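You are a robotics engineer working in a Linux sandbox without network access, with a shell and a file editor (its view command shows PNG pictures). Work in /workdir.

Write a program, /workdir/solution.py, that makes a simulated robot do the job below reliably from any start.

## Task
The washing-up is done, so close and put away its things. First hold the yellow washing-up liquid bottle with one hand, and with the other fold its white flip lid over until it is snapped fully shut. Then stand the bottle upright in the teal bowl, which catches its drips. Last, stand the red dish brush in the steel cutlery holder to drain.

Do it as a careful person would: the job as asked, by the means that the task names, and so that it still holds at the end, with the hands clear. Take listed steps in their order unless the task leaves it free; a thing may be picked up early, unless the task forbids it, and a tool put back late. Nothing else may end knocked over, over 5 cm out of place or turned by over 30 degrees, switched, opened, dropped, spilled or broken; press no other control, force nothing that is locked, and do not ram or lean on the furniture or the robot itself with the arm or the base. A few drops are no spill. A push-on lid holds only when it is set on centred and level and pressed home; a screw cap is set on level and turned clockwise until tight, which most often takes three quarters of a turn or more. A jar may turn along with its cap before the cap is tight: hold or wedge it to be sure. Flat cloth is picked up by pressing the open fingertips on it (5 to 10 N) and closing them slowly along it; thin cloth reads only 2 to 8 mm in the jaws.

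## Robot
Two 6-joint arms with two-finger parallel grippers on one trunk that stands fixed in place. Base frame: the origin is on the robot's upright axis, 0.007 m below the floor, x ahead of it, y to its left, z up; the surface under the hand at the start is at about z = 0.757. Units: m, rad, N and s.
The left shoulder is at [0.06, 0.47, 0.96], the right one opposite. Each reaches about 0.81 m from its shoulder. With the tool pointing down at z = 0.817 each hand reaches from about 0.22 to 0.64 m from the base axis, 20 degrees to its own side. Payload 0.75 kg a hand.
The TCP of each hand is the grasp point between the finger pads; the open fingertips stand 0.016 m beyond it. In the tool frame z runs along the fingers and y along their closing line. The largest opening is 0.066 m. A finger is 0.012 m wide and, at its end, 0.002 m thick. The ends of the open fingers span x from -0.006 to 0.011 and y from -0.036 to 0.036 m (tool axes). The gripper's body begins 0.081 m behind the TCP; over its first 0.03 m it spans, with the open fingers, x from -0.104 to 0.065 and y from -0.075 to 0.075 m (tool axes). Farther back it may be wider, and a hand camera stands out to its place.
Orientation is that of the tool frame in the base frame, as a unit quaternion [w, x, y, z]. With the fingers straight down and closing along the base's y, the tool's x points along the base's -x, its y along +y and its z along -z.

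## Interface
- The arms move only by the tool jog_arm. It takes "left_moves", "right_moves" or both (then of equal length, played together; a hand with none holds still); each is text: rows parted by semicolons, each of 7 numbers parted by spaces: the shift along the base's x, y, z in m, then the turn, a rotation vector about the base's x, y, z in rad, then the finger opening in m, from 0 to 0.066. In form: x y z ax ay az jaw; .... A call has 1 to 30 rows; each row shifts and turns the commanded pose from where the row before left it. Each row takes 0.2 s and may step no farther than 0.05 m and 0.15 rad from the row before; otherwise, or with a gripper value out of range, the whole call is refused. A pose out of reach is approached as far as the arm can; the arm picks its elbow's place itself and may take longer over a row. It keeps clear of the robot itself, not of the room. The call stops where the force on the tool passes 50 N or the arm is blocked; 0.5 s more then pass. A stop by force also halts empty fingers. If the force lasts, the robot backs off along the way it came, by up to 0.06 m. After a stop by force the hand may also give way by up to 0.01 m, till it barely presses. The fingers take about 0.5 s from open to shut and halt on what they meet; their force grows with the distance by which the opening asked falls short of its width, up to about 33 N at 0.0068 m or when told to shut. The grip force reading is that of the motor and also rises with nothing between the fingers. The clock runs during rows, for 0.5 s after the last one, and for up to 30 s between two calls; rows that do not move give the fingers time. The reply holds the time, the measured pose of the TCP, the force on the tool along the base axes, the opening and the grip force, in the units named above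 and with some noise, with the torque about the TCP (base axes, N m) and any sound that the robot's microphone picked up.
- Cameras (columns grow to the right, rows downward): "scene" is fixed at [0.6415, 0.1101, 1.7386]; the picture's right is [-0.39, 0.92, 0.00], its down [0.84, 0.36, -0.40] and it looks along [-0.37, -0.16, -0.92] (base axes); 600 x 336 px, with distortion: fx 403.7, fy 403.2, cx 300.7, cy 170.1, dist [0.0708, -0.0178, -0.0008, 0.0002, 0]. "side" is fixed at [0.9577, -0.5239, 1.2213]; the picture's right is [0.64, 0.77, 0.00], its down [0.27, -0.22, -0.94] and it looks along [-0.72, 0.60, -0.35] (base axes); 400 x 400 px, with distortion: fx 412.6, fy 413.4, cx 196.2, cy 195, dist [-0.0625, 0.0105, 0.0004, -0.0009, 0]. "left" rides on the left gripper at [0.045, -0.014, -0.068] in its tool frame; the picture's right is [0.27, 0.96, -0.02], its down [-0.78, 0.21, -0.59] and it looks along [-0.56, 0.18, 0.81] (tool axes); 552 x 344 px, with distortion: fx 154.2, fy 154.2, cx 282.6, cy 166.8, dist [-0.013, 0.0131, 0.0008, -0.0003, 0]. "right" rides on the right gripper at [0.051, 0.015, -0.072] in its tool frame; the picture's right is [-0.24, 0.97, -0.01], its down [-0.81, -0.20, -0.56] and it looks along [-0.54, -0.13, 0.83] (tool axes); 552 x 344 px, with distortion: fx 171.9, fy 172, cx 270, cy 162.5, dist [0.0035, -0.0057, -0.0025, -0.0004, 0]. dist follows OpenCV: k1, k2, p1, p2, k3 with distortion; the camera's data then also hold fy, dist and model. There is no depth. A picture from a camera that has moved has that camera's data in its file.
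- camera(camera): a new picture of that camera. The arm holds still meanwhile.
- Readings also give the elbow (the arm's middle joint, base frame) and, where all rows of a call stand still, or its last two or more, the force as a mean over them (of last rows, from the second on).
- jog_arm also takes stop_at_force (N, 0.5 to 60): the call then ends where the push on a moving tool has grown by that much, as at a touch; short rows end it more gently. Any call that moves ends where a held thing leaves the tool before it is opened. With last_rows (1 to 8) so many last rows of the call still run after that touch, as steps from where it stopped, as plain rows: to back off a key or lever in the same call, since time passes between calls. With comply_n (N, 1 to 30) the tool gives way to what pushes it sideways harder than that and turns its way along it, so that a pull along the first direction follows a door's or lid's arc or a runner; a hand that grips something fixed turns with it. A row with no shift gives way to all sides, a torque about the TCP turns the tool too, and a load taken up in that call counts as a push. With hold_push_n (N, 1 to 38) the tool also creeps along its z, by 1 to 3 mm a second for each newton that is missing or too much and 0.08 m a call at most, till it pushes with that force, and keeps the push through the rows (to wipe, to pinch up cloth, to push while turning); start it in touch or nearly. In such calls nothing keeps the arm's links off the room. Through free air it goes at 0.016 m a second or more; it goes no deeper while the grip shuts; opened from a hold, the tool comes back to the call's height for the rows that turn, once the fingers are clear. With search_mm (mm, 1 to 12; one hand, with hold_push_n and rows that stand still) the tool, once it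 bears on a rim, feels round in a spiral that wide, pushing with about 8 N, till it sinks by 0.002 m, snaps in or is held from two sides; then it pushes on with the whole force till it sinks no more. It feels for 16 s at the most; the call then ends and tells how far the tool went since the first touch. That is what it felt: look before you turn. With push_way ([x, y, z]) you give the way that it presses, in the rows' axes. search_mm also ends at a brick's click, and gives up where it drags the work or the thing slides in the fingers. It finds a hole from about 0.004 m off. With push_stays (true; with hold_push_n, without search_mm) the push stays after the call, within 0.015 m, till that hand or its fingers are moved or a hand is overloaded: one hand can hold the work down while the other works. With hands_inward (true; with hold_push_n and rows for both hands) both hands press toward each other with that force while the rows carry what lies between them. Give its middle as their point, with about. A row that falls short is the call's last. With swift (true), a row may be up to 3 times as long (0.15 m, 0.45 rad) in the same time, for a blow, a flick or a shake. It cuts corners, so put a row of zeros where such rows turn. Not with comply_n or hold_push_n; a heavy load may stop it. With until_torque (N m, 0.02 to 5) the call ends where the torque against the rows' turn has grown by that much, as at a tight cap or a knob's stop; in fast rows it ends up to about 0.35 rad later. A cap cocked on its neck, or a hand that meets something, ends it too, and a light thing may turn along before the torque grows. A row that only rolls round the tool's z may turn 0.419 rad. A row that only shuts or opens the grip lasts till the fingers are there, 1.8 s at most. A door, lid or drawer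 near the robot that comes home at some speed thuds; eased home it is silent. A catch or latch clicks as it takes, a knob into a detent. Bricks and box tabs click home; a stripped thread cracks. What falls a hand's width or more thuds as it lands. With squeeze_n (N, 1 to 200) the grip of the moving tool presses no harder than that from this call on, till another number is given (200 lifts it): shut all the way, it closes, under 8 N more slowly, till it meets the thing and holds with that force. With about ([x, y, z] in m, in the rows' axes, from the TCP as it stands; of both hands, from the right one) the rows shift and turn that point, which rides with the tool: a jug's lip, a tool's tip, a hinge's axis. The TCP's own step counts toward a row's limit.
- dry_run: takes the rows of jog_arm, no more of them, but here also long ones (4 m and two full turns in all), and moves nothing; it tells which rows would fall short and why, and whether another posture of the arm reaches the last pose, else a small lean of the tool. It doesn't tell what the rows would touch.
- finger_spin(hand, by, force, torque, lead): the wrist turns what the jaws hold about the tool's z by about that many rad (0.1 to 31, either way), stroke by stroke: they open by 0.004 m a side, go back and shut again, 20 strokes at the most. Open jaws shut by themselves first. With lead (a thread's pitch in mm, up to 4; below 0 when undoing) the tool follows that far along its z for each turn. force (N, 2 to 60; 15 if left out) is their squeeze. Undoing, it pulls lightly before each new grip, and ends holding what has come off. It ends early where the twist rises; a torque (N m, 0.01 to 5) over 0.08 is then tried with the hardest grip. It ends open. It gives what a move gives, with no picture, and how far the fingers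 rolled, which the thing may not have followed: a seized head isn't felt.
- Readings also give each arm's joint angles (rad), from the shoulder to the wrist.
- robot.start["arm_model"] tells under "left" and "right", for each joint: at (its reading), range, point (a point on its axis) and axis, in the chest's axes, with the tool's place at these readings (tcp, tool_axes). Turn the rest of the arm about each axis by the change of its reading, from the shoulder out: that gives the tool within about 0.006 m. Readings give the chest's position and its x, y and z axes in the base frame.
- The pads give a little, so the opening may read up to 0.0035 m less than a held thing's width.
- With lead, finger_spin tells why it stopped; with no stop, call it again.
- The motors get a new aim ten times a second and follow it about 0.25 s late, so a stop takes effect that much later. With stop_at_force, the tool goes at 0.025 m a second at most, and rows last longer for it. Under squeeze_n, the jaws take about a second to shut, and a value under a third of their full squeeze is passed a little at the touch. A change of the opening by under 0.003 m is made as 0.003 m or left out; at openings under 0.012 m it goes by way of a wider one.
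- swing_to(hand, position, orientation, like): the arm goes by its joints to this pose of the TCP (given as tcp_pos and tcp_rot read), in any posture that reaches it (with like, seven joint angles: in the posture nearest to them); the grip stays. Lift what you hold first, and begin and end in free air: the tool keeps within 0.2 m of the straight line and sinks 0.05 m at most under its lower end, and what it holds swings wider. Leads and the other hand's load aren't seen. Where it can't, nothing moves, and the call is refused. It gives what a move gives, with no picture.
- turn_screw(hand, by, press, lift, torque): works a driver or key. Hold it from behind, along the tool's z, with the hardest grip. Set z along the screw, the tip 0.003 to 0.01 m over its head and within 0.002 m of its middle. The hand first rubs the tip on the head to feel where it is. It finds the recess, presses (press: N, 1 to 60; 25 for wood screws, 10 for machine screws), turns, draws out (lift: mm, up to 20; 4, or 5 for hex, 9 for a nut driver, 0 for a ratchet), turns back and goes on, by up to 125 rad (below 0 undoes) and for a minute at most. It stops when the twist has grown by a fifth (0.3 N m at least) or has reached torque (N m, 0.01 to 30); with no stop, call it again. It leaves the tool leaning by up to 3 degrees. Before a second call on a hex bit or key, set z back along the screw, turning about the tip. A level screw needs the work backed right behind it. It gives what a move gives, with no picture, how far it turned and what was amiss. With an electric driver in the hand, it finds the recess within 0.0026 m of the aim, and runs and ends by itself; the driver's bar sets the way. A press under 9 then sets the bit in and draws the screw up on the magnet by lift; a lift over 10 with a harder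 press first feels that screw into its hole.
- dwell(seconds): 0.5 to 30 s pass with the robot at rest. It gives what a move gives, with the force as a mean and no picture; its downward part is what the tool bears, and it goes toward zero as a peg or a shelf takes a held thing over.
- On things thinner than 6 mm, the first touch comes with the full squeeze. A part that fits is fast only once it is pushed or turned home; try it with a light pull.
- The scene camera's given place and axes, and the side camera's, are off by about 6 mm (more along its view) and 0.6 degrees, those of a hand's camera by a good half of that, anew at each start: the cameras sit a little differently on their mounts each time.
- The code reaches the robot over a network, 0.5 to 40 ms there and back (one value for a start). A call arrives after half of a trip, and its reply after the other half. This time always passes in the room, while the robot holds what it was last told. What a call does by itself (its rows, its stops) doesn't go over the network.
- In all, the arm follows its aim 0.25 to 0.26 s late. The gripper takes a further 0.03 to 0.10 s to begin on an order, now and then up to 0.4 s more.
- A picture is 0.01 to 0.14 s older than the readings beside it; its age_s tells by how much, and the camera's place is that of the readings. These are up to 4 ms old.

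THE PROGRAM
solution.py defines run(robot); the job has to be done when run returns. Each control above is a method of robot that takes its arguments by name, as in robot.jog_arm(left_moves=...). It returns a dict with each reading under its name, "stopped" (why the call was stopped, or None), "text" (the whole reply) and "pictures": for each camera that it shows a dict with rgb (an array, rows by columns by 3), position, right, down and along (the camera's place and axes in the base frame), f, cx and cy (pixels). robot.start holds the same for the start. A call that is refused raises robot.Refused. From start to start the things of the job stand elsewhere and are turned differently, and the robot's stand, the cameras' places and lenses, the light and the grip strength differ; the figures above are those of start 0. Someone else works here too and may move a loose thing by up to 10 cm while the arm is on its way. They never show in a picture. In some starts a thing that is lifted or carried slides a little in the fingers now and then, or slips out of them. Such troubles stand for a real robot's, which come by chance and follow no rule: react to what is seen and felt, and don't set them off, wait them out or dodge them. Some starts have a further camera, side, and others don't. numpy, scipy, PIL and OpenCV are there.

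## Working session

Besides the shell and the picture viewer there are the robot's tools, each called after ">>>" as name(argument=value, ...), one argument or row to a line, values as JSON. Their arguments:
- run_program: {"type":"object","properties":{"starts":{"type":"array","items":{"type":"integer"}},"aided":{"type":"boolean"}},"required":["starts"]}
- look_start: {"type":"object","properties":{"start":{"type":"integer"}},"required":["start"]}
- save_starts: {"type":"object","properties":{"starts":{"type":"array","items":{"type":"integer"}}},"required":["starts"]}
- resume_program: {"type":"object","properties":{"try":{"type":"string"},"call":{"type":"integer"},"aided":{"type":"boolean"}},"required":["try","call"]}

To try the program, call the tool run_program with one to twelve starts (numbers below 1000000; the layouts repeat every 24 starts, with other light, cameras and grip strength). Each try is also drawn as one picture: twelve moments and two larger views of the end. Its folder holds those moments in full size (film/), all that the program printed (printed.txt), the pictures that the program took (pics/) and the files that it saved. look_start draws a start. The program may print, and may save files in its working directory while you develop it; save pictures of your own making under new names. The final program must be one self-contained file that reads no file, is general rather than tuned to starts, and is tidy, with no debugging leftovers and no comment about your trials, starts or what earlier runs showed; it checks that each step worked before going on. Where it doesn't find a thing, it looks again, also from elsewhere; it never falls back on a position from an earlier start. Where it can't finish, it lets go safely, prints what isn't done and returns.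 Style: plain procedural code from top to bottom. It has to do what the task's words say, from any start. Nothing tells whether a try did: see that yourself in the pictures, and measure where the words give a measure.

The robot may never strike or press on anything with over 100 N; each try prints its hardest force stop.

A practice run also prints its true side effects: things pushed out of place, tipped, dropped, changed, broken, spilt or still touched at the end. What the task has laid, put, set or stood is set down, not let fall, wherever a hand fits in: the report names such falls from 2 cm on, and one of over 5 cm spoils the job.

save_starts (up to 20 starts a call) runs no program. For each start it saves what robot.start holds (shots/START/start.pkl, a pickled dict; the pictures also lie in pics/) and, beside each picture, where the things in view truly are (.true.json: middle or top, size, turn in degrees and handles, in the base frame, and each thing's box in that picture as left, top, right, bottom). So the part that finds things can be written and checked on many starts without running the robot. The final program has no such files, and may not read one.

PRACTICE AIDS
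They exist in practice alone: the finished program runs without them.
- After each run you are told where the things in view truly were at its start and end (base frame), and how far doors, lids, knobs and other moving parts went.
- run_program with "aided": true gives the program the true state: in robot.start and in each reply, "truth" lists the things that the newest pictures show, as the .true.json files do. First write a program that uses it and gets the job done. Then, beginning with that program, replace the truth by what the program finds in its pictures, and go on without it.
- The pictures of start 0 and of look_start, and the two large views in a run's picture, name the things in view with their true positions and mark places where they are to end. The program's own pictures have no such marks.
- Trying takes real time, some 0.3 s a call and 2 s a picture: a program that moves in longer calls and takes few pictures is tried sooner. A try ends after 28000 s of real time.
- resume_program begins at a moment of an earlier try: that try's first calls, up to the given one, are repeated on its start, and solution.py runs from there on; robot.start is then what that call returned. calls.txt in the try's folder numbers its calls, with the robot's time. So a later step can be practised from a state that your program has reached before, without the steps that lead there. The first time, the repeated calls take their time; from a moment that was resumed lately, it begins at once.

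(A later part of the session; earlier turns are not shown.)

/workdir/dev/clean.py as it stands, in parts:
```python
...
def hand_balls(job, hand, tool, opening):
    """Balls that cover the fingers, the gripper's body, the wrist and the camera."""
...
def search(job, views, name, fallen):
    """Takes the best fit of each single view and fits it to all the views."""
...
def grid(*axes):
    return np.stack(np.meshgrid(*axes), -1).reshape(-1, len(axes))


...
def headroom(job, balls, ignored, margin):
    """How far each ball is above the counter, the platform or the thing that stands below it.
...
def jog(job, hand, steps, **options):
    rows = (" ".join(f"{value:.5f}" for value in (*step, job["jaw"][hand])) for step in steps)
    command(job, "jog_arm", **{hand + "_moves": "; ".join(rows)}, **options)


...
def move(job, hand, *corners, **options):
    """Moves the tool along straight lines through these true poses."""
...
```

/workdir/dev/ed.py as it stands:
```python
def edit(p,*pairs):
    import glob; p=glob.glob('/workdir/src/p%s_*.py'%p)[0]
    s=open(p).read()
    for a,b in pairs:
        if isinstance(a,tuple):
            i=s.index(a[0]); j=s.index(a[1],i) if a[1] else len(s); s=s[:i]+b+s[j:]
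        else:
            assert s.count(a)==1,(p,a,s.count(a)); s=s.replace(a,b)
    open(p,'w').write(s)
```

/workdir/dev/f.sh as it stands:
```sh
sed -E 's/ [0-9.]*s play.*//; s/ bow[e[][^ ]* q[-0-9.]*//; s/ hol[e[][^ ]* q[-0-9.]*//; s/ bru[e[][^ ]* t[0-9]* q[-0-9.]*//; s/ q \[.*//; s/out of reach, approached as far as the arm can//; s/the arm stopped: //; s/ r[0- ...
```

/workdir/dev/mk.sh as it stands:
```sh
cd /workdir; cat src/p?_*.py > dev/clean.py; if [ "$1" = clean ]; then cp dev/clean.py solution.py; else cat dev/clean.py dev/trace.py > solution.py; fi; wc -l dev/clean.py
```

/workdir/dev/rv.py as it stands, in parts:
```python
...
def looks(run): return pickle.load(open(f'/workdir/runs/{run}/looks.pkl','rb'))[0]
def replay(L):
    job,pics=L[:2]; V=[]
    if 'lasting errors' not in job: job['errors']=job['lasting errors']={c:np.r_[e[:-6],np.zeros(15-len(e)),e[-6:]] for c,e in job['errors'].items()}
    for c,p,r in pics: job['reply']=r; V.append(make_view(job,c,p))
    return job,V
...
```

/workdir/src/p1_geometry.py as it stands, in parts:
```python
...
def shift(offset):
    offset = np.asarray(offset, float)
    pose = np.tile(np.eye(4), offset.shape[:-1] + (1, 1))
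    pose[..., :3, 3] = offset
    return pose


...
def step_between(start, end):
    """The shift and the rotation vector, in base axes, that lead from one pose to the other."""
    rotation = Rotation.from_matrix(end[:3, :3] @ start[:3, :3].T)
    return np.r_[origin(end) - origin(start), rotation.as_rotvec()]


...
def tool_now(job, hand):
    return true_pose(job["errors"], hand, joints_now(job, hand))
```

View /workdir/runs/024_start202/film.png

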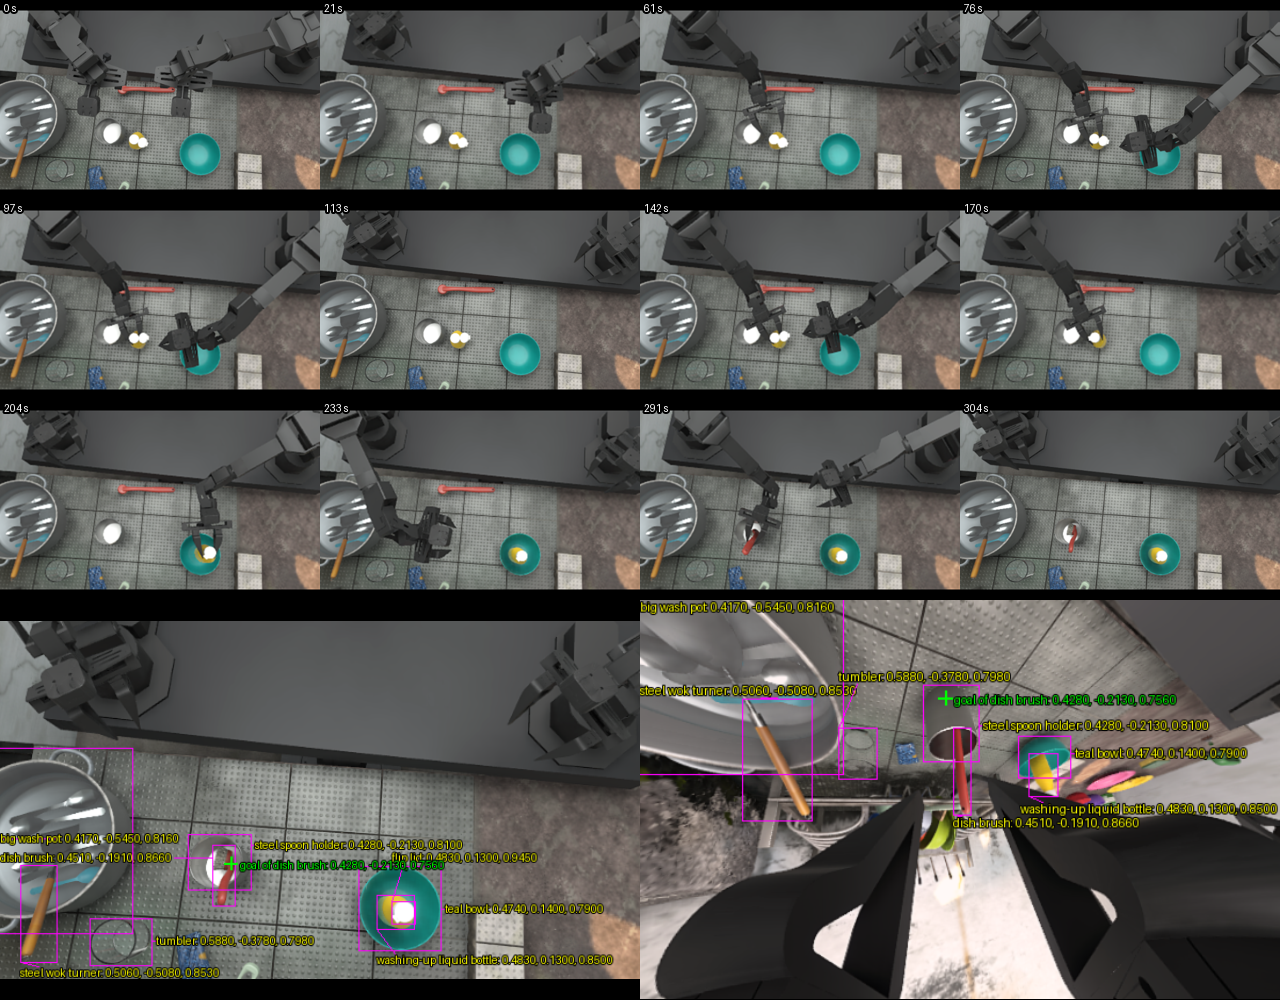

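```bash
cd /workdir/runs; for r in 024_start202 024_start195; do grep -E "LOOK|PLAN|FOLD|\*" $r/trace.txt | sed -E 's/ q[-0-9.]+//g; s/ [0-9.]*s play.*//; s/ q\[[^]]*\]//' | cut -c1-130; echo; done
```

```text
LOOK 0 39.0 bot[448,-107,839]y71 t0 bow[471,137,757] bru[226,-104,770]y-83 t0 hol[425,-213,754] lid 150 
LOOK 1 55.0 bot[448,-107,840]y73 t0 bow[471,138,757] bru[227,-105,770]y-83 t0 hol[425,-213,754] lid 150 
LOOK 2 62.2 bot[448,-107,840]y75 t0 bow[471,137,757] bru[227,-104,770]y-83 t0 hol[424,-213,754] lid 150 
LOOK 3 75.6 bot[447,-105,836]y79 t0 bow[471,138,757] bru[226,-103,770]y-83 t0 hol[424,-213,754] lid 145 
LOOK 4 97.0 bot[444,-105,836]y90 t1 bow[471,138,757] bru[226,-103,770]y-83 t0 hol[424,-213,754] lid 0 
FOLDED left b1 m0.02 c2.2 ang[-73.  38.]
LOOK 5 112.9 bot[444,-104,840]y96 t0 bow[471,138,757] bru[226,-104,770]y-83 t0 hol[425,-215,754] lid 150 
LOOK 6 120.1 bot[443,-103,840]y94 t0 bow[471,138,757] bru[227,-104,770]y-83 t0 hol[424,-213,754] lid 150 
LOOK 7 127.7 bot[444,-103,839]y98 t0 bow[471,138,757] bru[226,-104,770]y-83 t0 hol[424,-213,754] lid 150 
LOOK 8 142.3 bot[442,-103,836]y101 t0 bow[471,138,757] bru[226,-103,770]y-83 t0 hol[424,-213,754] lid 145 
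  * 153.7 jog_arm {'heard': 'click'}
LOOK 9 157.8 bot[441,-103,836]y106 t0 bow[471,137,757] bru[226,-103,770]y-83 t0 hol[424,-213,754] lid 10 
FOLDED left b1 m0.02 c1.1 ang[-72.  38.]
LOOK 10 176.9 bot[442,-103,840]y107 t0 bow[471,138,757] bru[226,-103,770]y-82 t0 hol[425,-213,754] lid 10 
PLAN bottle left b-1 m0.02 c0.3 [471,138,757]y144
LOOK 11 184.4 bot[442,-103,840]y106 t0 bow[471,138,757] bru[226,-103,770]y-82 t0 hol[425,-213,754] lid 10 
LOOK 12 192.2 bot[442,-103,840]y106 t0 bow[471,137,757] bru[226,-103,770]y-82 t0 hol[425,-213,754] lid 10 
LOOK 13 207.4 bot[473,137,949]y138 t3 bow[471,137,757] bru[226,-103,770]y-83 t0 hol[425,-215,754] lid 10 
LOOK 14 221.2 bot[474,136,850]y138 t2 bow[471,137,757] bru[226,-103,770]y-83 t0 hol[425,-215,754] lid 10 
LOOK 15 236.5 bot[480,127,847]y130 t0 bow[471,137,757] bru[226,-103,770]y-82 t0 hol[425,-215,754] lid 10 
PLAN brush right b1 m0.001 c3.7 [471,-209,870]y-152
LOOK 16 244.8 bot[479,127,847]y131 t0 bow[471,137,757] bru[226,-104,770]y-83 t0 hol[425,-215,754] lid 10 
LOOK 17 253.1 bot[479,127,847]y131 t0 bow[471,137,757] bru[226,-104,770]y-83 t0 hol[425,-213,754] lid 10 
LOOK 18 276.1 bot[479,128,847]y127 t0 bow[471,137,757] bru[456,-196,1050]y-140 t90 hol[425,-213,754] lid 10 
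LOOK 19 291.2 bot[479,128,847]y127 t0 bow[471,137,757] bru[459,-193,875]y-149 t86 hol[424,-213,754] lid 10 
LOOK 20 304.0 bot[479,127,847]y131 t0 bow[471,137,757] bru[447,-195,864]y-139 t106 hol[424,-215,754] lid 10 

LOOK 0 37.9 bot[463,-3,839]y-121 t0 bow[534,245,756] bru[332,-4,769]y102 t0 hol[462,-167,753] lid 150 
LOOK 1 54.3 bot[462,-3,839]y-121 t0 bow[534,245,756] bru[333,-4,769]y102 t0 hol[462,-168,753] lid 145 
LOOK 2 61.3 bot[462,-3,839]y-121 t0 bow[534,245,756] bru[332,-4,769]y102 t0 hol[462,-167,753] lid 140 
LOOK 3 73.2 bot[462,-3,840]y-122 t0 bow[534,245,756] bru[332,-4,769]y102 t0 hol[462,-167,753] lid 135 
  * 88.5 jog_arm {'heard': 'click'}
LOOK 4 92.8 bot[462,-2,839]y-129 t0 bow[534,245,756] bru[332,-4,769]y102 t0 hol[462,-167,753] lid 0 
FOLDED right b1 m0.02 c-0.4 ang[70. 48.]
LOOK 5 106.9 bot[463,-3,839]y-125 t0 bow[534,245,756] bru[332,-4,769]y102 t0 hol[462,-167,753] lid 0 
PLAN bottle left b-1 m0.02 c0.0 [534,245,756]y-108
LOOK 6 114.7 bot[463,-3,839]y-125 t0 bow[534,245,756] bru[332,-4,769]y102 t0 hol[462,-166,753] lid 0 
LOOK 7 122.7 bot[463,-3,839]y-127 t0 bow[534,245,756] bru[332,-4,769]y102 t0 hol[462,-166,753] lid 0 
LOOK 8 139.1 bot[534,245,945]y-99 t2 bow[534,245,756] bru[332,-3,769]y102 t0 hol[462,-166,753] lid 0 
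LOOK 9 152.4 bot[537,248,850]y-108 t2 bow[535,245,756] bru[332,-3,769]y102 t0 hol[462,-166,753] lid 0 
LOOK 10 168.1 bot[542,250,846]y-92 t0 bow[535,244,756] bru[333,-4,769]y102 t0 hol[462,-166,753] lid 0 
PLAN brush right b1 m0.02 c1.6 [489,-129,869]y-104
LOOK 11 176.6 bot[542,250,846]y-88 t0 bow[535,244,756] bru[333,-4,769]y102 t0 hol[462,-166,753] lid 0 
LOOK 12 185.4 bot[542,250,846]y-87 t0 bow[535,244,756] bru[403,44,769]y98 t0 hol[462,-166,753] lid 0 
LOOK 13 194.9 bot[543,250,846]y-89 t0 bow[535,244,756] bru[403,45,769]y98 t0 hol[462,-167,753] lid 0 
PLAN brush right b1 m0.02 c3.8 [480,-124,869]y-92
LOOK 14 202.8 bot[541,251,846]y-90 t0 bow[535,244,756] bru[403,46,769]y98 t0 hol[460,-167,753] lid 0 
LOOK 15 211.2 bot[542,250,846]y-90 t0 bow[535,244,756] bru[402,45,769]y98 t0 hol[460,-167,753] lid 0 
LOOK 16 230.9 bot[542,250,846]y-90 t0 bow[535,244,756] bru[457,-126,1040]y-99 t80 hol[459,-167,753] lid 0 
LOOK 17 246.2 bot[542,250,846]y-91 t0 bow[535,244,756] bru[458,-126,880]y-92 t82 hol[460,-167,753] lid 0 
LOOK 18 258.4 bot[542,250,846]y-92 t0 bow[535,244,756] bru[457,-127,877]y-93 t82 hol[462,-167,753] lid 0 
```

```bash
cd /workdir/dev; python3 - <<'E'
from ed import edit
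edit(6,('move(job, hand, shift(0.003 * Z) @ tool, shift(-0.002 * Z) @ tool)','move(job, hand, *shift(np.outer([0.003, -0.001, -0.005], Z)) @ tool)'))
E
sh mk.sh; cp -r ../src ../src_bak024
```

```text
1367 dev/clean.py
```

>>> run_program(
  starts=[1201,1204,1205,1208,1209,1213,1214,1217,1218,1219,1220,1222],
)

```text
start 1201: the program ran to its end; ended at 292 s after 191 calls; force stops 0; side effects: none; picture: runs/025_start1201/film.png
truly, at the start (base frame, m): washing-up liquid bottle middle [0.44, 0.004, 0.84], turned 132.0 degrees; flip lid middle [0.418, 0.03, 0.938], turned to 150.0 degrees (shut 0.0, open 150.0); bowl top [0.414, 0.249, 0.757], turned -64.0 degrees; dish brush middle [0.25, 0.018, 0.769], turned 87.0 degrees; spoon holder top [0.396, -0.11, 0.754], turned 7.0 degrees; steel spoon holder middle [0.396, -0.11, 0.807], turned 7.0 degrees; teal bowl middle [0.414, 0.249, 0.787], turned -64.0 degrees; flask cup middle [0.599, 0.322, 0.982], turned 161.0 degrees; steel wok turner middle [0.479, -0.373, 0.851], turned -166.0 degrees; big wash pot middle [0.386, -0.397, 0.813], turned -112.0 degrees; vacuum flask middle [0.599, 0.322, 0.876], turned 161.0 degrees
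truly, at the end (base frame, m): washing-up liquid bottle middle [0.413, 0.249, 0.847]; flip lid middle [0.414, 0.248, 0.942], turned to 0.0 degrees (shut 0.0, open 150.0); bowl top [0.414, 0.249, 0.757], turned -64.0 degrees; dish brush middle [0.375, -0.136, 0.863], turned 53.0 degrees; spoon holder top [0.397, -0.114, 0.754], turned 6.0 degrees; blue tap lever middle [0.334, -0.571, 1.202], turned to 0.0 degrees (shut 0.0, open 90.0); big wash pot middle [0.386, -0.397, 0.813], turned -112.0 degrees; steel wok turner middle [0.479, -0.373, 0.851], turned -166.0 degrees; teal bowl middle [0.414, 0.249, 0.787], turned -64.0 degrees; steel spoon holder middle [0.397, -0.114, 0.807], turned 6.0 degrees; flask cup middle [0.599, 0.322, 0.982], turned 161.0 degrees; vacuum flask middle [0.599, 0.322, 0.876], turned 161.0 degrees
truly, parts that move: flip lid turns from 0 (shut) to 150 (open) degrees: 150 at the start, -0 to 150 on the way, 0 at the end; blue tap lever turns from 0 (shut) to 90 (open) degrees: 0 at the start, 0 to 0 on the way, 0 at the end
Done: shut the lid; stand the bottle in the bowl; stand the brush in the holder

start 1204: the program ran to its end; ended at 246 s after 182 calls; force stops 0; side effects: none; picture: runs/025_start1204/film.png
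truly, at the start (base frame, m): washing-up liquid bottle middle [0.476, -0.044, 0.833], turned -68.0 degrees; flip lid middle [0.488, -0.075, 0.933], turned to 145.4 degrees (shut 0.0, open 150.0); bowl top [0.378, 0.218, 0.75], turned -44.0 degrees; dish brush middle [0.275, -0.101, 0.763], turned -83.0 degrees; spoon holder top [0.405, -0.181, 0.747], turned -170.0 degrees; steel spoon holder middle [0.405, -0.181, 0.801], turned -170.0 degrees; teal bowl middle [0.378, 0.218, 0.78], turned -44.0 degrees; soap dispenser pump middle [0.589, -0.334, 0.901], slid to -0.0 (shut 0.0, open 0.013); soap dispenser middle [0.598, -0.33, 0.812], turned 26.0 degrees; blue scouring sponge middle [0.614, -0.17, 0.753]; big wash pot middle [0.4, -0.488, 0.806], turned -140.0 degrees; steel wok turner middle [0.494, -0.511, 0.844], turned 165.0 degrees
truly, at the end (base frame, m): washing-up liquid bottle middle [0.375, 0.217, 0.84]; flip lid middle [0.375, 0.218, 0.935], turned to 0.0 degrees (shut 0.0, open 150.0); bowl top [0.378, 0.218, 0.75], turned -44.0 degrees; dish brush middle [0.379, -0.159, 0.855], turned -45.0 degrees; spoon holder top [0.403, -0.181, 0.747], turned -170.0 degrees; steel spoon holder middle [0.403, -0.181, 0.801], turned -170.0 degrees; teal bowl middle [0.378, 0.218, 0.78], turned -44.0 degrees; big wash pot middle [0.4, -0.488, 0.806], turned -140.0 degrees; soap dispenser pump middle [0.589, -0.334, 0.901], slid to -0.0 (shut 0.0, open 0.013); steel wok turner middle [0.494, -0.511, 0.844], turned 165.0 degrees
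truly, parts that move: flip lid turns from 0 (shut) to 150 (open) degrees: 145.4 at the start, 0 to 145.4 on the way, 0 at the end; soap dispenser pump slides from 0 (shut) to 13 (open) mm: -0 at the start, -0 to -0 on the way, -0 at the end; blue tap lever turns from 0 (shut) to 90 (open) degrees: 0 at the start, 0 to 0 on the way, 0 at the end
Done: shut the lid; stand the bottle in the bowl; stand the brush in the holder

start 1205: the program ran to its end; ended at 226 s after 159 calls; force stops 0; side effects: none; picture: runs/025_start1205/film.png
truly, at the start (base frame, m): washing-up liquid bottle middle [0.436, -0.006, 0.842], turned 153.0 degrees; flip lid middle [0.406, 0.009, 0.941], turned to 150.0 degrees (shut 0.0, open 150.0); bowl top [0.389, 0.165, 0.759], turned -149.0 degrees; dish brush middle [0.317, -0.169, 0.772], turned 80.0 degrees; spoon holder top [0.551, -0.167, 0.756], turned -10.0 degrees; teal bowl middle [0.389, 0.165, 0.79], turned -149.0 degrees; steel spoon holder middle [0.551, -0.167, 0.81], turned -10.0 degrees
truly, at the end (base frame, m): washing-up liquid bottle middle [0.39, 0.165, 0.849]; flip lid middle [0.39, 0.165, 0.945], turned to 0.0 degrees (shut 0.0, open 150.0); bowl top [0.389, 0.165, 0.759], turned -149.0 degrees; dish brush middle [0.535, -0.195, 0.864], turned 62.0 degrees; spoon holder top [0.552, -0.167, 0.756], turned -10.0 degrees; teal bowl middle [0.389, 0.165, 0.79], turned -149.0 degrees; big wash pot middle [0.497, -0.43, 0.815], turned -90.0 degrees; steel wok turner middle [0.575, -0.373, 0.853], turned -144.0 degrees; steel spoon holder middle [0.552, -0.167, 0.81], turned -10.0 degrees
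truly, parts that move: flip lid turns from 0 (shut) to 150 (open) degrees: 150 at the start, 0 to 150 on the way, 0 at the end; blue tap lever turns from 0 (shut) to 90 (open) degrees: 0 at the start, 0 to 0 on the way, 0 at the end
Done: shut the lid; stand the bottle in the bowl; stand the brush in the holder

start 1208: the program ran to its end; ended at 241 s after 164 calls; force stops 0; side effects: none; picture: runs/025_start1208/film.png
truly, at the start (base frame, m): washing-up liquid bottle middle [0.414, 0.101, 0.845], turned -62.0 degrees; flip lid middle [0.43, 0.073, 0.946], turned to 140.5 degrees (shut 0.0, open 150.0); bowl top [0.337, 0.316, 0.762], turned -79.0 degrees; dish brush middle [0.247, 0.044, 0.774], turned -94.0 degrees; spoon holder top [0.464, 0.003, 0.759], turned 4.0 degrees; steel spoon holder middle [0.464, 0.003, 0.812], turned 4.0 degrees; teal bowl middle [0.337, 0.316, 0.792], turned -79.0 degrees
truly, at the end (base frame, m): washing-up liquid bottle middle [0.338, 0.32, 0.852]; flip lid middle [0.337, 0.32, 0.947], turned to 0.0 degrees (shut 0.0, open 150.0); dish brush middle [0.494, 0.028, 0.867], turned -133.0 degrees; spoon holder top [0.464, 0.003, 0.759], turned 4.0 degrees; teal bowl middle [0.337, 0.316, 0.792], turned -79.0 degrees; big wash pot middle [0.407, -0.483, 0.818], turned -124.0 degrees; steel wok turner middle [0.504, -0.479, 0.855], turned -179.0 degrees; tumbler middle [0.377, 0.584, 0.801], turned 31.0 degrees
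truly, parts that move: flip lid turns from 0 (shut) to 150 (open) degrees: 140.5 at the start, 0 to 140.5 on the way, 0 at the end; blue tap lever turns from 0 (shut) to 90 (open) degrees: 0 at the start, 0 to 0 on the way, 0 at the end
Done: shut the lid; stand the bottle in the bowl; stand the brush in the holder

start 1209: the program ran to its end; ended at 230 s after 167 calls; force stops 0; side effects: none; picture: runs/025_start1209/film.png
truly, at the start (base frame, m): washing-up liquid bottle middle [0.486, 0.078, 0.84], turned -82.0 degrees; flip lid middle [0.491, 0.044, 0.939], turned to 150.0 degrees (shut 0.0, open 150.0); bowl top [0.495, 0.263, 0.757], turned 71.0 degrees; dish brush middle [0.319, -0.076, 0.77], turned 38.0 degrees; spoon holder top [0.508, -0.15, 0.754], turned -62.0 degrees; steel spoon holder middle [0.508, -0.15, 0.808], turned -62.0 degrees; teal bowl middle [0.495, 0.263, 0.787], turned 71.0 degrees
truly, at the end (base frame, m): washing-up liquid bottle middle [0.494, 0.262, 0.847]; flip lid middle [0.494, 0.263, 0.942], turned to 0.0 degrees (shut 0.0, open 150.0); bowl top [0.495, 0.263, 0.757], turned 71.0 degrees; dish brush middle [0.491, -0.185, 0.874], turned 78.0 degrees; spoon holder top [0.508, -0.15, 0.754], turned -62.0 degrees; blue tap lever middle [0.363, -0.633, 1.202], turned to 0.0 degrees (shut 0.0, open 90.0); big wash pot middle [0.428, -0.495, 0.813], turned -121.0 degrees; steel wok turner middle [0.524, -0.485, 0.851], turned -175.0 degrees; teal bowl middle [0.495, 0.263, 0.787], turned 71.0 degrees; soap dispenser pump middle [0.633, -0.324, 0.908], slid to -0.0 (shut 0.0, open 0.013); steel spoon holder middle [0.508, -0.15, 0.808], turned -62.0 degrees
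truly, parts that move: flip lid turns from 0 (shut) to 150 (open) degrees: 150 at the start, -0 to 150 on the way, 0 at the end; blue tap lever turns from 0 (shut) to 90 (open) degrees: 0 at the start, 0 to 0 on the way, 0 at the end; soap dispenser pump slides from 0 (shut) to 13 (open) mm: -0 at the start, -0 to -0 on the way, -0 at the end
Done: shut the lid; stand the bottle in the bowl; stand the brush in the holder

start 1213: the program ran to its end; ended at 243 s after 179 calls; force stops 0; side effects: none; picture: runs/025_start1213/film.png
truly, at the start (base frame, m): washing-up liquid bottle middle [0.394, 0.148, 0.841], turned 168.0 degrees; flip lid middle [0.361, 0.154, 0.94], turned to 150.0 degrees (shut 0.0, open 150.0); bowl top [0.346, 0.301, 0.758], turned 117.0 degrees; dish brush middle [0.266, -0.073, 0.771], turned 99.0 degrees; spoon holder top [0.431, -0.094, 0.755], turned -164.0 degrees; steel spoon holder middle [0.431, -0.094, 0.809], turned -164.0 degrees; flask cup middle [0.441, 0.545, 0.983], turned 56.0 degrees; teal bowl middle [0.346, 0.301, 0.789], turned 117.0 degrees; vacuum flask middle [0.441, 0.545, 0.878], turned 56.0 degrees
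truly, at the end (base frame, m): washing-up liquid bottle middle [0.348, 0.301, 0.848]; flip lid middle [0.349, 0.301, 0.944], turned to 0.0 degrees (shut 0.0, open 150.0); bowl top [0.346, 0.301, 0.758], turned 117.0 degrees; dish brush middle [0.434, -0.133, 0.875], turned 100.0 degrees; spoon holder top [0.431, -0.093, 0.755], turned -164.0 degrees; teal bowl middle [0.346, 0.301, 0.789], turned 117.0 degrees; flask cup middle [0.441, 0.545, 0.983], turned 56.0 degrees; steel wok turner middle [0.522, -0.359, 0.852], turned -123.0 degrees; big wash pot middle [0.471, -0.441, 0.814], turned -68.0 degrees; steel spoon holder middle [0.431, -0.093, 0.809], turned -164.0 degrees; vacuum flask middle [0.441, 0.545, 0.878], turned 56.0 degrees
truly, parts that move: flip lid turns from 0 (shut) to 150 (open) degrees: 150 at the start, 0 to 150 on the way, 0 at the end; blue tap lever turns from 0 (shut) to 90 (open) degrees: 0 at the start, 0 to 0 on the way, 0 at the end
Done: shut the lid; stand the bottle in the bowl; stand the brush in the holder

start 1214: the program ran to its end; ended at 225 s after 159 calls; force stops 0; side effects: none; picture: runs/025_start1214/film.png
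truly, at the start (base frame, m): washing-up liquid bottle middle [0.478, -0.069, 0.843], turned -42.0 degrees; flip lid middle [0.503, -0.092, 0.942], turned to 150.0 degrees (shut 0.0, open 150.0); bowl top [0.544, 0.139, 0.76], turned 153.0 degrees; dish brush middle [0.314, -0.196, 0.773], turned 93.0 degrees; spoon holder top [0.516, -0.298, 0.757], turned 134.0 degrees; steel spoon holder middle [0.516, -0.298, 0.811], turned 134.0 degrees; teal bowl middle [0.544, 0.139, 0.791], turned 153.0 degrees; steel wok turner middle [0.546, -0.514, 0.854], turned -154.0 degrees; big wash pot middle [0.46, -0.557, 0.816], turned -99.0 degrees
truly, at the end (base frame, m): washing-up liquid bottle middle [0.542, 0.137, 0.85]; flip lid middle [0.541, 0.137, 0.946], turned to 0.0 degrees (shut 0.0, open 150.0); dish brush middle [0.525, -0.26, 0.877], turned -110.0 degrees; spoon holder top [0.516, -0.298, 0.757], turned 134.0 degrees; steel spoon holder middle [0.516, -0.298, 0.811], turned 134.0 degrees; steel wok turner middle [0.546, -0.514, 0.854], turned -154.0 degrees; big wash pot middle [0.46, -0.557, 0.816], turned -99.0 degrees
truly, parts that move: flip lid turns from 0 (shut) to 150 (open) degrees: 150 at the start, 0 to 150 on the way, 0 at the end
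Done: shut the lid; stand the bottle in the bowl; stand the brush in the holder

start 1217: the program ran to its end; ended at 249 s after 178 calls; force stops 0; side effects: none; picture: runs/025_start1217/film.png
truly, at the start (base frame, m): washing-up liquid bottle middle [0.361, -0.126, 0.837], turned 108.0 degrees; flip lid middle [0.35, -0.094, 0.936], turned to 150.0 degrees (shut 0.0, open 150.0); bowl top [0.35, 0.15, 0.754], turned 180.0 degrees; dish brush middle [0.285, -0.159, 0.767], turned 94.0 degrees; spoon holder top [0.381, -0.269, 0.751], turned -84.0 degrees; steel spoon holder middle [0.381, -0.269, 0.805], turned -84.0 degrees; teal bowl middle [0.35, 0.15, 0.784], turned 180.0 degrees; steel wok turner middle [0.46, -0.472, 0.848], turned -145.0 degrees; big wash pot middle [0.382, -0.528, 0.81], turned -90.0 degrees; blue scouring sponge middle [0.582, -0.246, 0.757]; small white bowl middle [0.741, -0.193, 0.923], turned 10.0 degrees; blue bowl middle [0.8, -0.299, 0.944], turned -16.0 degrees; mint green pan middle [0.728, -0.186, 0.885], turned 151.0 degrees
truly, at the end (base frame, m): washing-up liquid bottle middle [0.356, 0.153, 0.844]; flip lid middle [0.356, 0.153, 0.939], turned to 0.0 degrees (shut 0.0, open 150.0); bowl top [0.35, 0.15, 0.754], turned 180.0 degrees; dish brush middle [0.405, -0.256, 0.86], turned -171.0 degrees; spoon holder top [0.373, -0.257, 0.751], turned -94.0 degrees; steel spoon holder middle [0.373, -0.257, 0.805], turned -94.0 degrees; steel wok turner middle [0.46, -0.472, 0.848], turned -145.0 degrees; big wash pot middle [0.382, -0.528, 0.81], turned -90.0 degrees; teal bowl middle [0.35, 0.15, 0.784], turned 180.0 degrees
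truly, parts that move: flip lid turns from 0 (shut) to 150 (open) degrees: 150 at the start, -0 to 150 on the way, 0 at the end; blue tap lever turns from 0 (shut) to 90 (open) degrees: 0 at the start, 0 to 0 on the way, 0 at the end
Done: shut the lid; stand the bottle in the bowl; stand the brush in the holder

start 1218: the program ran to its end; ended at 225 s after 169 calls; force stops 0; side effects: none; picture: runs/025_start1218/film.png
truly, at the start (base frame, m): washing-up liquid bottle middle [0.472, -0.142, 0.85], turned -132.0 degrees; flip lid middle [0.451, -0.166, 0.952], turned to 138.5 degrees (shut 0.0, open 150.0); bowl top [0.579, 0.004, 0.767], turned -68.0 degrees; dish brush middle [0.315, -0.334, 0.779], turned 85.0 degrees; spoon holder top [0.475, -0.405, 0.764], turned -29.0 degrees; steel spoon holder middle [0.475, -0.405, 0.817], turned -29.0 degrees; flask cup middle [0.638, -0.532, 0.992], turned -1.0 degrees; vacuum flask middle [0.638, -0.532, 0.886], turned -1.0 degrees; soap dispenser pump middle [0.678, -0.165, 0.918], slid to -0.0 (shut 0.0, open 0.013); big wash pot middle [0.392, -0.683, 0.823], turned -150.0 degrees; steel wok turner middle [0.48, -0.722, 0.861], turned 155.0 degrees; blue scouring sponge middle [0.676, -0.407, 0.769]; blue tap lever middle [0.343, -0.803, 1.212], turned to 0.0 degrees (shut 0.0, open 90.0); sponge middle [0.588, 0.736, 0.776]
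truly, at the end (base frame, m): washing-up liquid bottle middle [0.577, 0.002, 0.857]; flip lid middle [0.577, 0.003, 0.952], turned to 0.0 degrees (shut 0.0, open 150.0); dish brush middle [0.475, -0.377, 0.872], turned -79.0 degrees; spoon holder top [0.476, -0.409, 0.764], turned -31.0 degrees; steel spoon holder middle [0.476, -0.409, 0.817], turned -31.0 degrees; flask cup middle [0.638, -0.532, 0.992], turned -1.0 degrees; big wash pot middle [0.392, -0.683, 0.823], turned -150.0 degrees; steel wok turner middle [0.48, -0.722, 0.861], turned 155.0 degrees; vacuum flask middle [0.638, -0.532, 0.886], turned -1.0 degrees; blue tap lever middle [0.343, -0.803, 1.212], turned to 0.0 degrees (shut 0.0, open 90.0)
truly, parts that move: flip lid turns from 0 (shut) to 150 (open) degrees: 138.5 at the start, 0 to 138.5 on the way, 0 at the end; soap dispenser pump slides from 0 (shut) to 13 (open) mm: -0 at the start, -0 to -0 on the way, -0 at the end; blue tap lever turns from 0 (shut) to 90 (open) degrees: 0 at the start, 0 to 0 on the way, 0 at the end
Done: shut the lid; stand the bottle in the bowl; stand the brush in the holder

start 1219: the program ran to its end; ended at 313 s after 213 calls; force stops 0; side effects: none; picture: runs/025_start1219/film.png
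truly, at the start (base frame, m): washing-up liquid bottle middle [0.505, 0.019, 0.839], turned 6.0 degrees; flip lid middle [0.539, 0.022, 0.938], turned to 150.0 degrees (shut 0.0, open 150.0); bowl top [0.348, 0.178, 0.756], turned -129.0 degrees; dish brush middle [0.314, -0.181, 0.769], turned 101.0 degrees; spoon holder top [0.462, -0.178, 0.753], turned -171.0 degrees; teal bowl middle [0.348, 0.178, 0.787], turned -129.0 degrees; steel spoon holder middle [0.462, -0.178, 0.807], turned -171.0 degrees
truly, at the end (base frame, m): washing-up liquid bottle middle [0.352, 0.175, 0.846]; flip lid middle [0.352, 0.174, 0.942], turned to 0.0 degrees (shut 0.0, open 150.0); bowl top [0.348, 0.178, 0.756], turned -129.0 degrees; dish brush middle [0.461, -0.146, 0.861], turned -90.0 degrees; spoon holder top [0.464, -0.179, 0.753], turned -171.0 degrees; teal bowl middle [0.348, 0.178, 0.787], turned -129.0 degrees; steel spoon holder middle [0.464, -0.179, 0.807], turned -171.0 degrees; blue tap lever middle [0.419, -0.674, 1.201], turned to 0.0 degrees (shut 0.0, open 90.0); big wash pot middle [0.48, -0.509, 0.812], turned -96.0 degrees; steel wok turner middle [0.564, -0.461, 0.85], turned -151.0 degrees
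truly, parts that move: flip lid turns from 0 (shut) to 150 (open) degrees: 150 at the start, 0 to 150 on the way, 0 at the end; blue tap lever turns from 0 (shut) to 90 (open) degrees: 0 at the start, 0 to 0 on the way, 0 at the end
Done: shut the lid; stand the bottle in the bowl; stand the brush in the holder

start 1220: the program ran to its end; ended at 252 s after 186 calls; force stops 0; side effects: none; picture: runs/025_start1220/film.png
truly, at the start (base frame, m): washing-up liquid bottle middle [0.389, -0.025, 0.849], turned 79.0 degrees; flip lid middle [0.395, 0.007, 0.951], turned to 138.9 degrees (shut 0.0, open 150.0); bowl top [0.574, 0.158, 0.766], turned 33.0 degrees; dish brush middle [0.29, -0.073, 0.779], turned -95.0 degrees; spoon holder top [0.496, -0.169, 0.763], turned -115.0 degrees; steel spoon holder middle [0.496, -0.169, 0.816], turned -115.0 degrees; flask cup middle [0.612, -0.386, 0.991], turned 19.0 degrees; teal bowl middle [0.574, 0.158, 0.796], turned 33.0 degrees; vacuum flask middle [0.612, -0.386, 0.885], turned 19.0 degrees
truly, at the end (base frame, m): washing-up liquid bottle middle [0.574, 0.157, 0.856]; flip lid middle [0.574, 0.156, 0.951], turned to 0.0 degrees (shut 0.0, open 150.0); bowl top [0.574, 0.158, 0.766], turned 33.0 degrees; dish brush middle [0.47, -0.15, 0.871], turned -39.0 degrees; spoon holder top [0.496, -0.169, 0.763], turned -115.0 degrees; flask cup middle [0.612, -0.386, 0.991], turned 19.0 degrees; steel spoon holder middle [0.496, -0.169, 0.816], turned -115.0 degrees; steel wok turner middle [0.505, -0.522, 0.86], turned -156.0 degrees; blue tap lever middle [0.344, -0.689, 1.211], turned to 0.0 degrees (shut 0.0, open 90.0); big wash pot middle [0.417, -0.562, 0.822], turned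 -102.0 degrees; vacuum flask middle [0.612, -0.386, 0.885], turned 19.0 degrees
truly, parts that move: flip lid turns from 0 (shut) to 150 (open) degrees: 138.9 at the start, 0 to 138.9 on the way, 0 at the end; blue tap lever turns from 0 (shut) to 90 (open) degrees: 0 at the start, 0 to 0 on the way, 0 at the end
Done: shut the lid; stand the bottle in the bowl; stand the brush in the holder

start 1222: the program ran to its end; ended at 301 s after 216 calls; force stops 0; side effects: none; picture: runs/025_start1222/film.png
truly, at the start (base frame, m): washing-up liquid bottle middle [0.414, -0.142, 0.833], turned 116.0 degrees; flip lid middle [0.4, -0.112, 0.931], turned to 150.0 degrees (shut 0.0, open 150.0); bowl top [0.385, 0.214, 0.75], turned 20.0 degrees; dish brush middle [0.294, -0.204, 0.762], turned 95.0 degrees; spoon holder top [0.436, -0.266, 0.747], turned 2.0 degrees; steel spoon holder middle [0.436, -0.266, 0.8], turned 2.0 degrees; teal bowl middle [0.385, 0.214, 0.78], turned 20.0 degrees; steel wok turner middle [0.456, -0.464, 0.844], turned -146.0 degrees; big wash pot middle [0.377, -0.519, 0.806], turned -92.0 degrees
truly, at the end (base frame, m): washing-up liquid bottle middle [0.387, 0.216, 0.84]; flip lid middle [0.388, 0.216, 0.935], turned to 0.0 degrees (shut 0.0, open 150.0); bowl top [0.385, 0.214, 0.75], turned 20.0 degrees; dish brush middle [0.457, -0.301, 0.868], turned 113.0 degrees; spoon holder top [0.436, -0.266, 0.747], turned 2.0 degrees; steel wok turner middle [0.456, -0.464, 0.844], turned -146.0 degrees; big wash pot middle [0.377, -0.519, 0.806], turned -92.0 degrees; steel spoon holder middle [0.436, -0.266, 0.8], turned 2.0 degrees; teal bowl middle [0.385, 0.214, 0.78], turned 20.0 degrees
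truly, parts that move: flip lid turns from 0 (shut) to 150 (open) degrees: 150 at the start, -0 to 150 on the way, 0 at the end; blue tap lever turns from 0 (shut) to 90 (open) degrees: 0 at the start, 0 to 0 on the way, 0 at the end
Trouble: the arm stopped: stopped in row 7 (right hand): the held thing left the tool; the commanded pose is now the measured one
Done: shut the lid; stand the bottle in the bowl; stand the brush in the holder
```

```bash
cd /workdir/runs; grep -E "LOOK|PLAN|FOLD" 025_start1217/trace.txt | sed -E 's/ q[-0-9.]+//g; s/ [0-9.]*s play.*//; s/ q\[[^]]*\]//; s/ bow\[[^]]*\]//' | cut -c1-110; echo; n=$(grep -n "PLAN brush" 025_start1222/trace.txt | head -1 | cut -d: -f1); tail -n +$n 025_start1222/trace.txt | grep -E "LOOK|PLAN|jaw . 0.0 |!!" | sed -E 's/ q[-0-9.]+//g; s/ hol.*//; s/ q\[[^]]*\]//; s/ bot.* bru/ bru/' | cut -c1-90
```

```text
LOOK 0 39.1 bot[358,-126,840]y107 t0 bru[283,-160,770]y94 t0 hol[379,-268,754] lid 150 
LOOK 1 55.3 bot[358,-126,840]y106 t0 bru[283,-161,770]y94 t0 hol[377,-268,754] lid 150 
LOOK 2 63.0 bot[358,-126,840]y107 t0 bru[283,-160,770]y94 t0 hol[377,-268,754] lid 150 
LOOK 3 74.9 bot[356,-127,838]y113 t0 bru[283,-160,770]y94 t0 hol[378,-267,754] lid 135 
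LOOK 4 91.6 bot[356,-128,837]y113 t0 bru[283,-160,770]y94 t0 hol[378,-267,754] lid 0 
FOLDED left b1 m0.02 c0.2 ang[-72.  38.]
LOOK 5 105.5 bot[356,-127,840]y116 t0 bru[283,-160,770]y94 t0 hol[379,-268,754] lid 0 
PLAN bottle left b-1 m0.02 c0.7 [348,150,757]y144
LOOK 6 112.9 bot[355,-127,840]y118 t0 bru[283,-160,770]y94 t0 hol[379,-268,754] lid 0 
LOOK 7 121.2 bot[355,-127,840]y119 t0 bru[283,-160,770]y94 t0 hol[379,-268,754] lid 0 
LOOK 8 138.8 bot[348,146,956]y143 t3 bru[283,-160,770]y94 t0 hol[377,-268,754] lid 0 
LOOK 9 151.0 bot[351,151,843]y143 t1 bru[283,-160,770]y94 t0 hol[377,-268,754] lid 0 
LOOK 10 164.2 bot[353,152,847]y144 t0 bru[283,-161,770]y94 t0 hol[377,-268,754] lid 0 
PLAN brush right b1 m0.008 c2.0 [421,-253,870]y-140
LOOK 11 171.7 bot[354,152,847]y141 t0 bru[283,-160,770]y93 t0 hol[378,-268,754] lid 0 
LOOK 12 179.6 bot[354,152,847]y142 t0 bru[298,-218,770]y93 t0 hol[377,-268,754] lid 0 
LOOK 13 187.8 bot[354,152,847]y144 t0 bru[298,-218,770]y93 t0 hol[377,-268,754] lid 0 
PLAN brush right b1 m0.001 c3.5 [421,-282,870]y-176
LOOK 14 194.7 bot[354,152,847]y143 t0 bru[298,-218,770]y93 t0 hol[380,-270,754] lid 0 
LOOK 15 202.7 bot[354,152,847]y144 t0 bru[298,-218,770]y93 t0 hol[378,-268,754] lid 0 
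LOOK 16 220.9 bot[354,152,847]y144 t0 bru[416,-266,1057]y-177 t81 hol[378,-268,754] lid 0 
LOOK 17 236.5 bot[354,152,847]y144 t0 bru[417,-263,874]y-170 t85 hol[378,-268,754] lid 0 
LOOK 18 248.4 bot[353,152,847]y145 t0 bru[408,-261,865]y-155 t96 hol[373,-256,754] lid 0 

PLAN brush right b1 m0.008 c2.0 [467,-235,865]y-116
LOOK 11 169.0 bru[292,-204,765]y95 t0
LOOK 12 177.0 bru[291,-204,765]y95 t0
  jaw r 0.0 0.0211 24.4
  !! command the arm stopped: stopped in row 7 (right hand): the held thing left the tool;
LOOK 13 231.2 bru[233,-236,765]y110 t143
PLAN brush right b1 m0.008 c3.4 [440,-264,874]y-144
LOOK 14 245.4 bru[232,-237,758]y111 t141
LOOK 15 253.4 bru[231,-235,757]y111 t138
  jaw r 0.0 0.0204 24.2
LOOK 16 272.0 bru[478,-265,1033]y-37 t106
LOOK 17 288.1 bru[450,-306,866]y114 t87
LOOK 18 300.4 bru[449,-302,874]y113 t86
```

```bash
cd /workdir/runs; tail -n 14 025_start1217/trace.txt | cut -c1-120; cd ../dev; python3 rv.py 025_start1217:17:brush 025_start1217:18:brush; python3 - <<'E'
from rv import *
job,V=replay(looks('025_start1217')[17]); T=tool_now(job,'right'); print(T, job['held']['jaw'], job['held']['grip'])
print((headroom(job,hand_balls(job,'right',T,0.036),'brush',0)*1000).round())
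E
```

```text
  move 218.1 r 47 [417,-259,1075] e [0,0,-1] r1.2 F [0,3,4] o 0.0218 q [-1.54  1.76 -1.26]
  swing 219.9 l [254,14,1114] dq1.1
LOOK 16 220.9 bot[354,152,847]y144 t0 q0.00 bow[347,150,757] q1.00 bru[416,-266,1057]y-177 t81 q0.92 hol[378,-268,754] q
  move 225.9 r 14 [416,-257,1071] e [1,-2,1] r0.2 F [1,1,4] o 0.0218 q [-1.56  1.84 -1.24]
  move 233.6 r 1 [416,-257,896] e [-3,-2,1] r0.4 F [-6,-10,6] o 0.0218 q [-1.44  1.81 -0.82]
  move 234.3 r 1 [416,-257,896] e [-1,-1,0] r0.3 F [-7,-10,7] o 0.0218 q [-1.44  1.8  -0.82]
  move 235.4 r 3 [416,-257,883] e [2,2,9] r0.5 F [-5,-8,17] o 0.0217 q [-1.45  1.8  -0.82]
LOOK 17 236.5 bot[354,152,847]y144 t0 q0.00 bow[347,150,757] q1.00 bru[417,-263,874]y-170 t85 q0.96 hol[378,-268,754] q0
  jaw r 0.03 0.0298 0.1
  jaw r 0.036 0.0358 0.0
  move 243.2 r 2 [370,-207,983] e [1,3,-4] r1.2 F [6,13,-8] o 0.0358 q [-1.41  1.94 -1.05]
  swing 245.6 r [240,-359,1058] dq0.8
  swing 247.4 l [201,280,1074] dq1.0
LOOK 18 248.4 bot[353,152,847]y145 t0 q1.00 bow[348,149,757] q0.97 bru[408,-261,865]y-155 t96 q0.79 hol[373,-256,754] q1
025_start1217:17:brush [0.54 0.41 0.47] [0.   0.01 0.04]
025_start1217:18:brush [0.61 0.11 0.5 ] [0.18 0.   0.15]
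[[ 0.1  -0.74  0.67  0.42]
 [ 0.24 -0.63 -0.73 -0.26]
 [ 0.97  0.24  0.11  0.89]
 [ 0.    0.    0.    1.  ]] 0.036 [[-0.96  0.02 -0.29 -0.02]
 [ 0.09  0.96 -0.26  0.  ]
 [ 0.27 -0.28 -0.92  0.03]
 [ 0.    0.    0.    1.  ]]
[136.  32. 132.  29. 129.  27. 124.  23. 114.  16. 108.  12.  84. 112. 113. 141.  94.  87.  83.  49.  13. 169.]
```

View /workdir/pics/a.png

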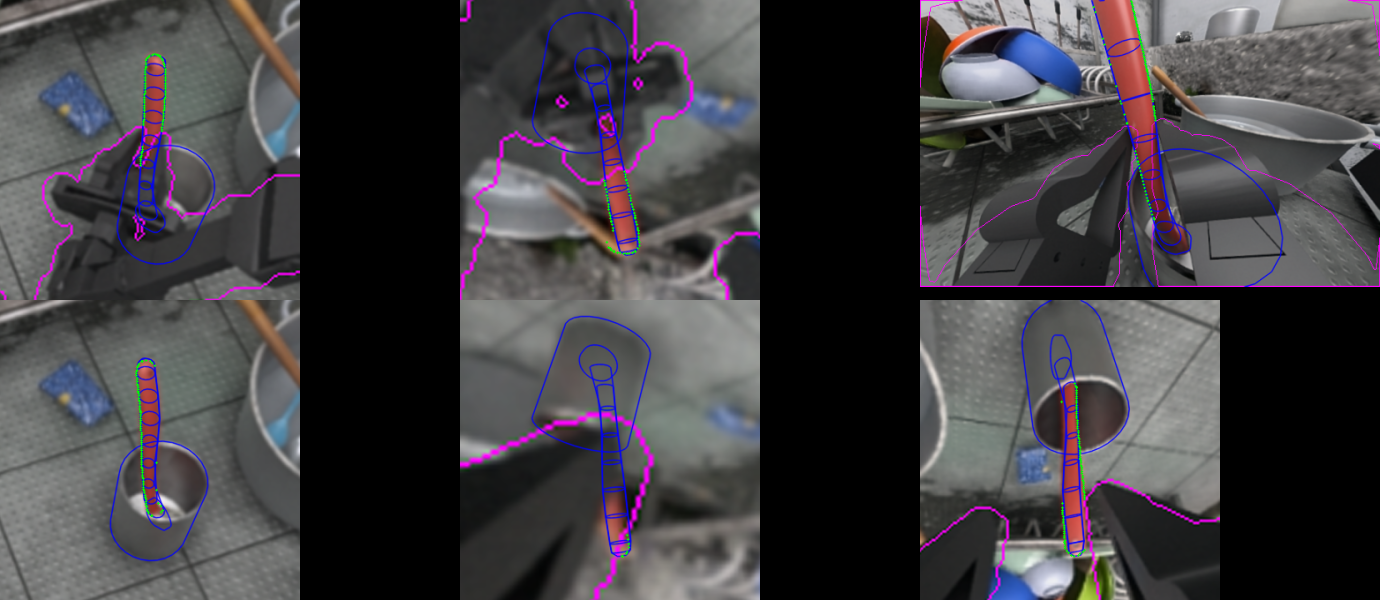

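```bash
cd /workdir/runs; python3 - <<'E'
import glob,re
B=[];R=[]
for f in sorted(glob.glob('025_*/trace.txt')):
    L=open(f).read().split('\n')
    for a,b in zip(L,L[1:]):
        m=re.match(r'  move \S+ . 3 \S+ e \[\S+,(-?\d+)\] \S+ F \[\S+,(-?\d+)\] o (\S+)',a)
        if m and b.startswith('LOOK'): (B if float(m[3])>0.0255 else R).append(m[1]+'/'+m[2])
print('bottle',*B);print('brush',*R)
n={4:[0,0],5:[0,0]}
for f in sorted(glob.glob('0[012]*/trace.txt')):
    L=open(f).read().split('\n'); br=False;k=None
    for l in L:
        if l.startswith('PLAN'): br=l.startswith('PLAN brush'); k=None
        m=re.match(r'  jaw . 0.0 (\S+) (\S+)',l)
        if m and br and float(m[1])>0.017: k=4 if float(m[1])>0.0228 else 5; n[k][0]+=1; o=m[0]
        if l.startswith('  !!') and 'left the tool' in l:
            print(f[:14],o if k else 'bottle',re.search(r'row \d+',l)[0])
            if k: n[k][1]+=1
print(n)
E
```

```text
bottle 1/4 1/5 2/7 2/4 3/5 4/9 4/5 3/6 3/4 2/3 3/3 3/6
brush 2/6 2/6 7/9 9/8 7/6 8/10 12/14 9/17 6/2 9/11 12/14 4/9 6/12
009_start13/tr bottle row 6
011_start17/tr   jaw r 0.0 0.0216 33.0 row 6
014_start26/tr bottle row 6
017_start27/tr bottle row 14
017_start34/tr bottle row 13
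017_start34/tr   jaw r 0.0 0.0206 22.2 row 5
019_start100/t bottle row 14
019_start106/t   jaw r 0.0 0.0215 33.7 row 13
025_start1222/   jaw r 0.0 0.0211 24.4 row 7
{4: [42, 0], 5: [30, 4]}
```

```bash
cd /workdir/dev; cat > e48.py <<'E'
from ed import edit
edit(4,
('''    place, end, tilt, lean, short = grid([3, 4, 5, 7], [0, 180], range(-45, 46, 15),
                                         range(0, 360, 10), [4] if margin > 0 else [4, 9, 13]).T
''','''    # Only a deep grip on the thick part of the handle is firm enough to lift the brush high.
    places, shorts = ([3, 4], [4, 7]) if margin > 0 else ([3, 4, 5, 7], [4, 9, 13])
    place, short, end, tilt, lean = grid(places, shorts, [0, 180], range(-45, 46, 15),
                                         range(0, 360, 10)).T
'''),
('abs(place - 4.3)','abs(place - 4)'))
edit(6,
('''    move(job, hand, *shift(np.outer([0.003, -0.001, -0.005], Z)) @ tool)
''','''    move(job, hand, *shift(np.outer([0.003, -0.001, -0.005], Z)) @ tool)
    pressed = np.clip(step_between(tool, tool_now(job, hand))[2] + 0.002, 0, 0.015)
    jog(job, hand, [[0, 0, pressed, 0, 0, 0]])  # or the hand would sag as it lets go
'''))
E
python3 e48.py; sh mk.sh; (timeout 570 python3 -u t7.py 0 > /tmp/o0 2>&1 & timeout 570 python3 -u t7.py 1 > /tmp/o1 2>&1; wait); cat /tmp/o0 /tmp/o1 | sort -n | sed -E 's/ \|.*fold[^|]*\|[^|]*//'
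```

```text
1371 dev/clean.py
0| r* 84/90e2.1>-7/5e2.1 27s
1| r* 177/79e1.5>18/2e2.0 29s
2| l* -179/80e1.4>-49/-10e1.3 1s
3| r 102/90e1.4>4/5e1.9 1s
4| r -115/72e1.2>-14/23e1.8 1s
5| r 80/89e2.1>-16/5e1.8 1s
6| r 85/89e1.9>-19/5e2.2 17s
7| r 96/90e1.1>-48/-10e1.4 1s
8| l* 176/79e1.7>1/8e1.5 1s
9| r 38/90e1.8>-28/5e1.7 1s
10| SHIFT r m0.001 -7deg 39mm | r* 89/90e1.5>-19/5e1.8 21s
11| SHIFT r m0.001 -2deg 44mm | r* 0/75e1.2>-27/-8e1.6 24s
12| r 87/90e1.3>-24/-10e1.5 1s
13| r* 99/90e1.8>-16/5e1.8 1s
14| r 93/90e2.1>-7/5e2.0 1s
15| r 51/90e1.7>-52/5e2.0 1s
16| r 56/72e2.3>-2/23e1.9 1s
17| r* -86/74e1.9>-39/-8e1.8 1s
18| r 85/89e2.4>-19/5e2.3 1s
19| r 101/75e2.2>-12/20e1.7 29s
20| r 84/90e1.4>-36/-10e1.4 1s
21| r* -108/72e1.5>-26/23e1.8 29s
22| r* 95/90e2.2>-7/5e2.1 1s
23| r 173/80e2.1>-5/2e1.9 26s
```

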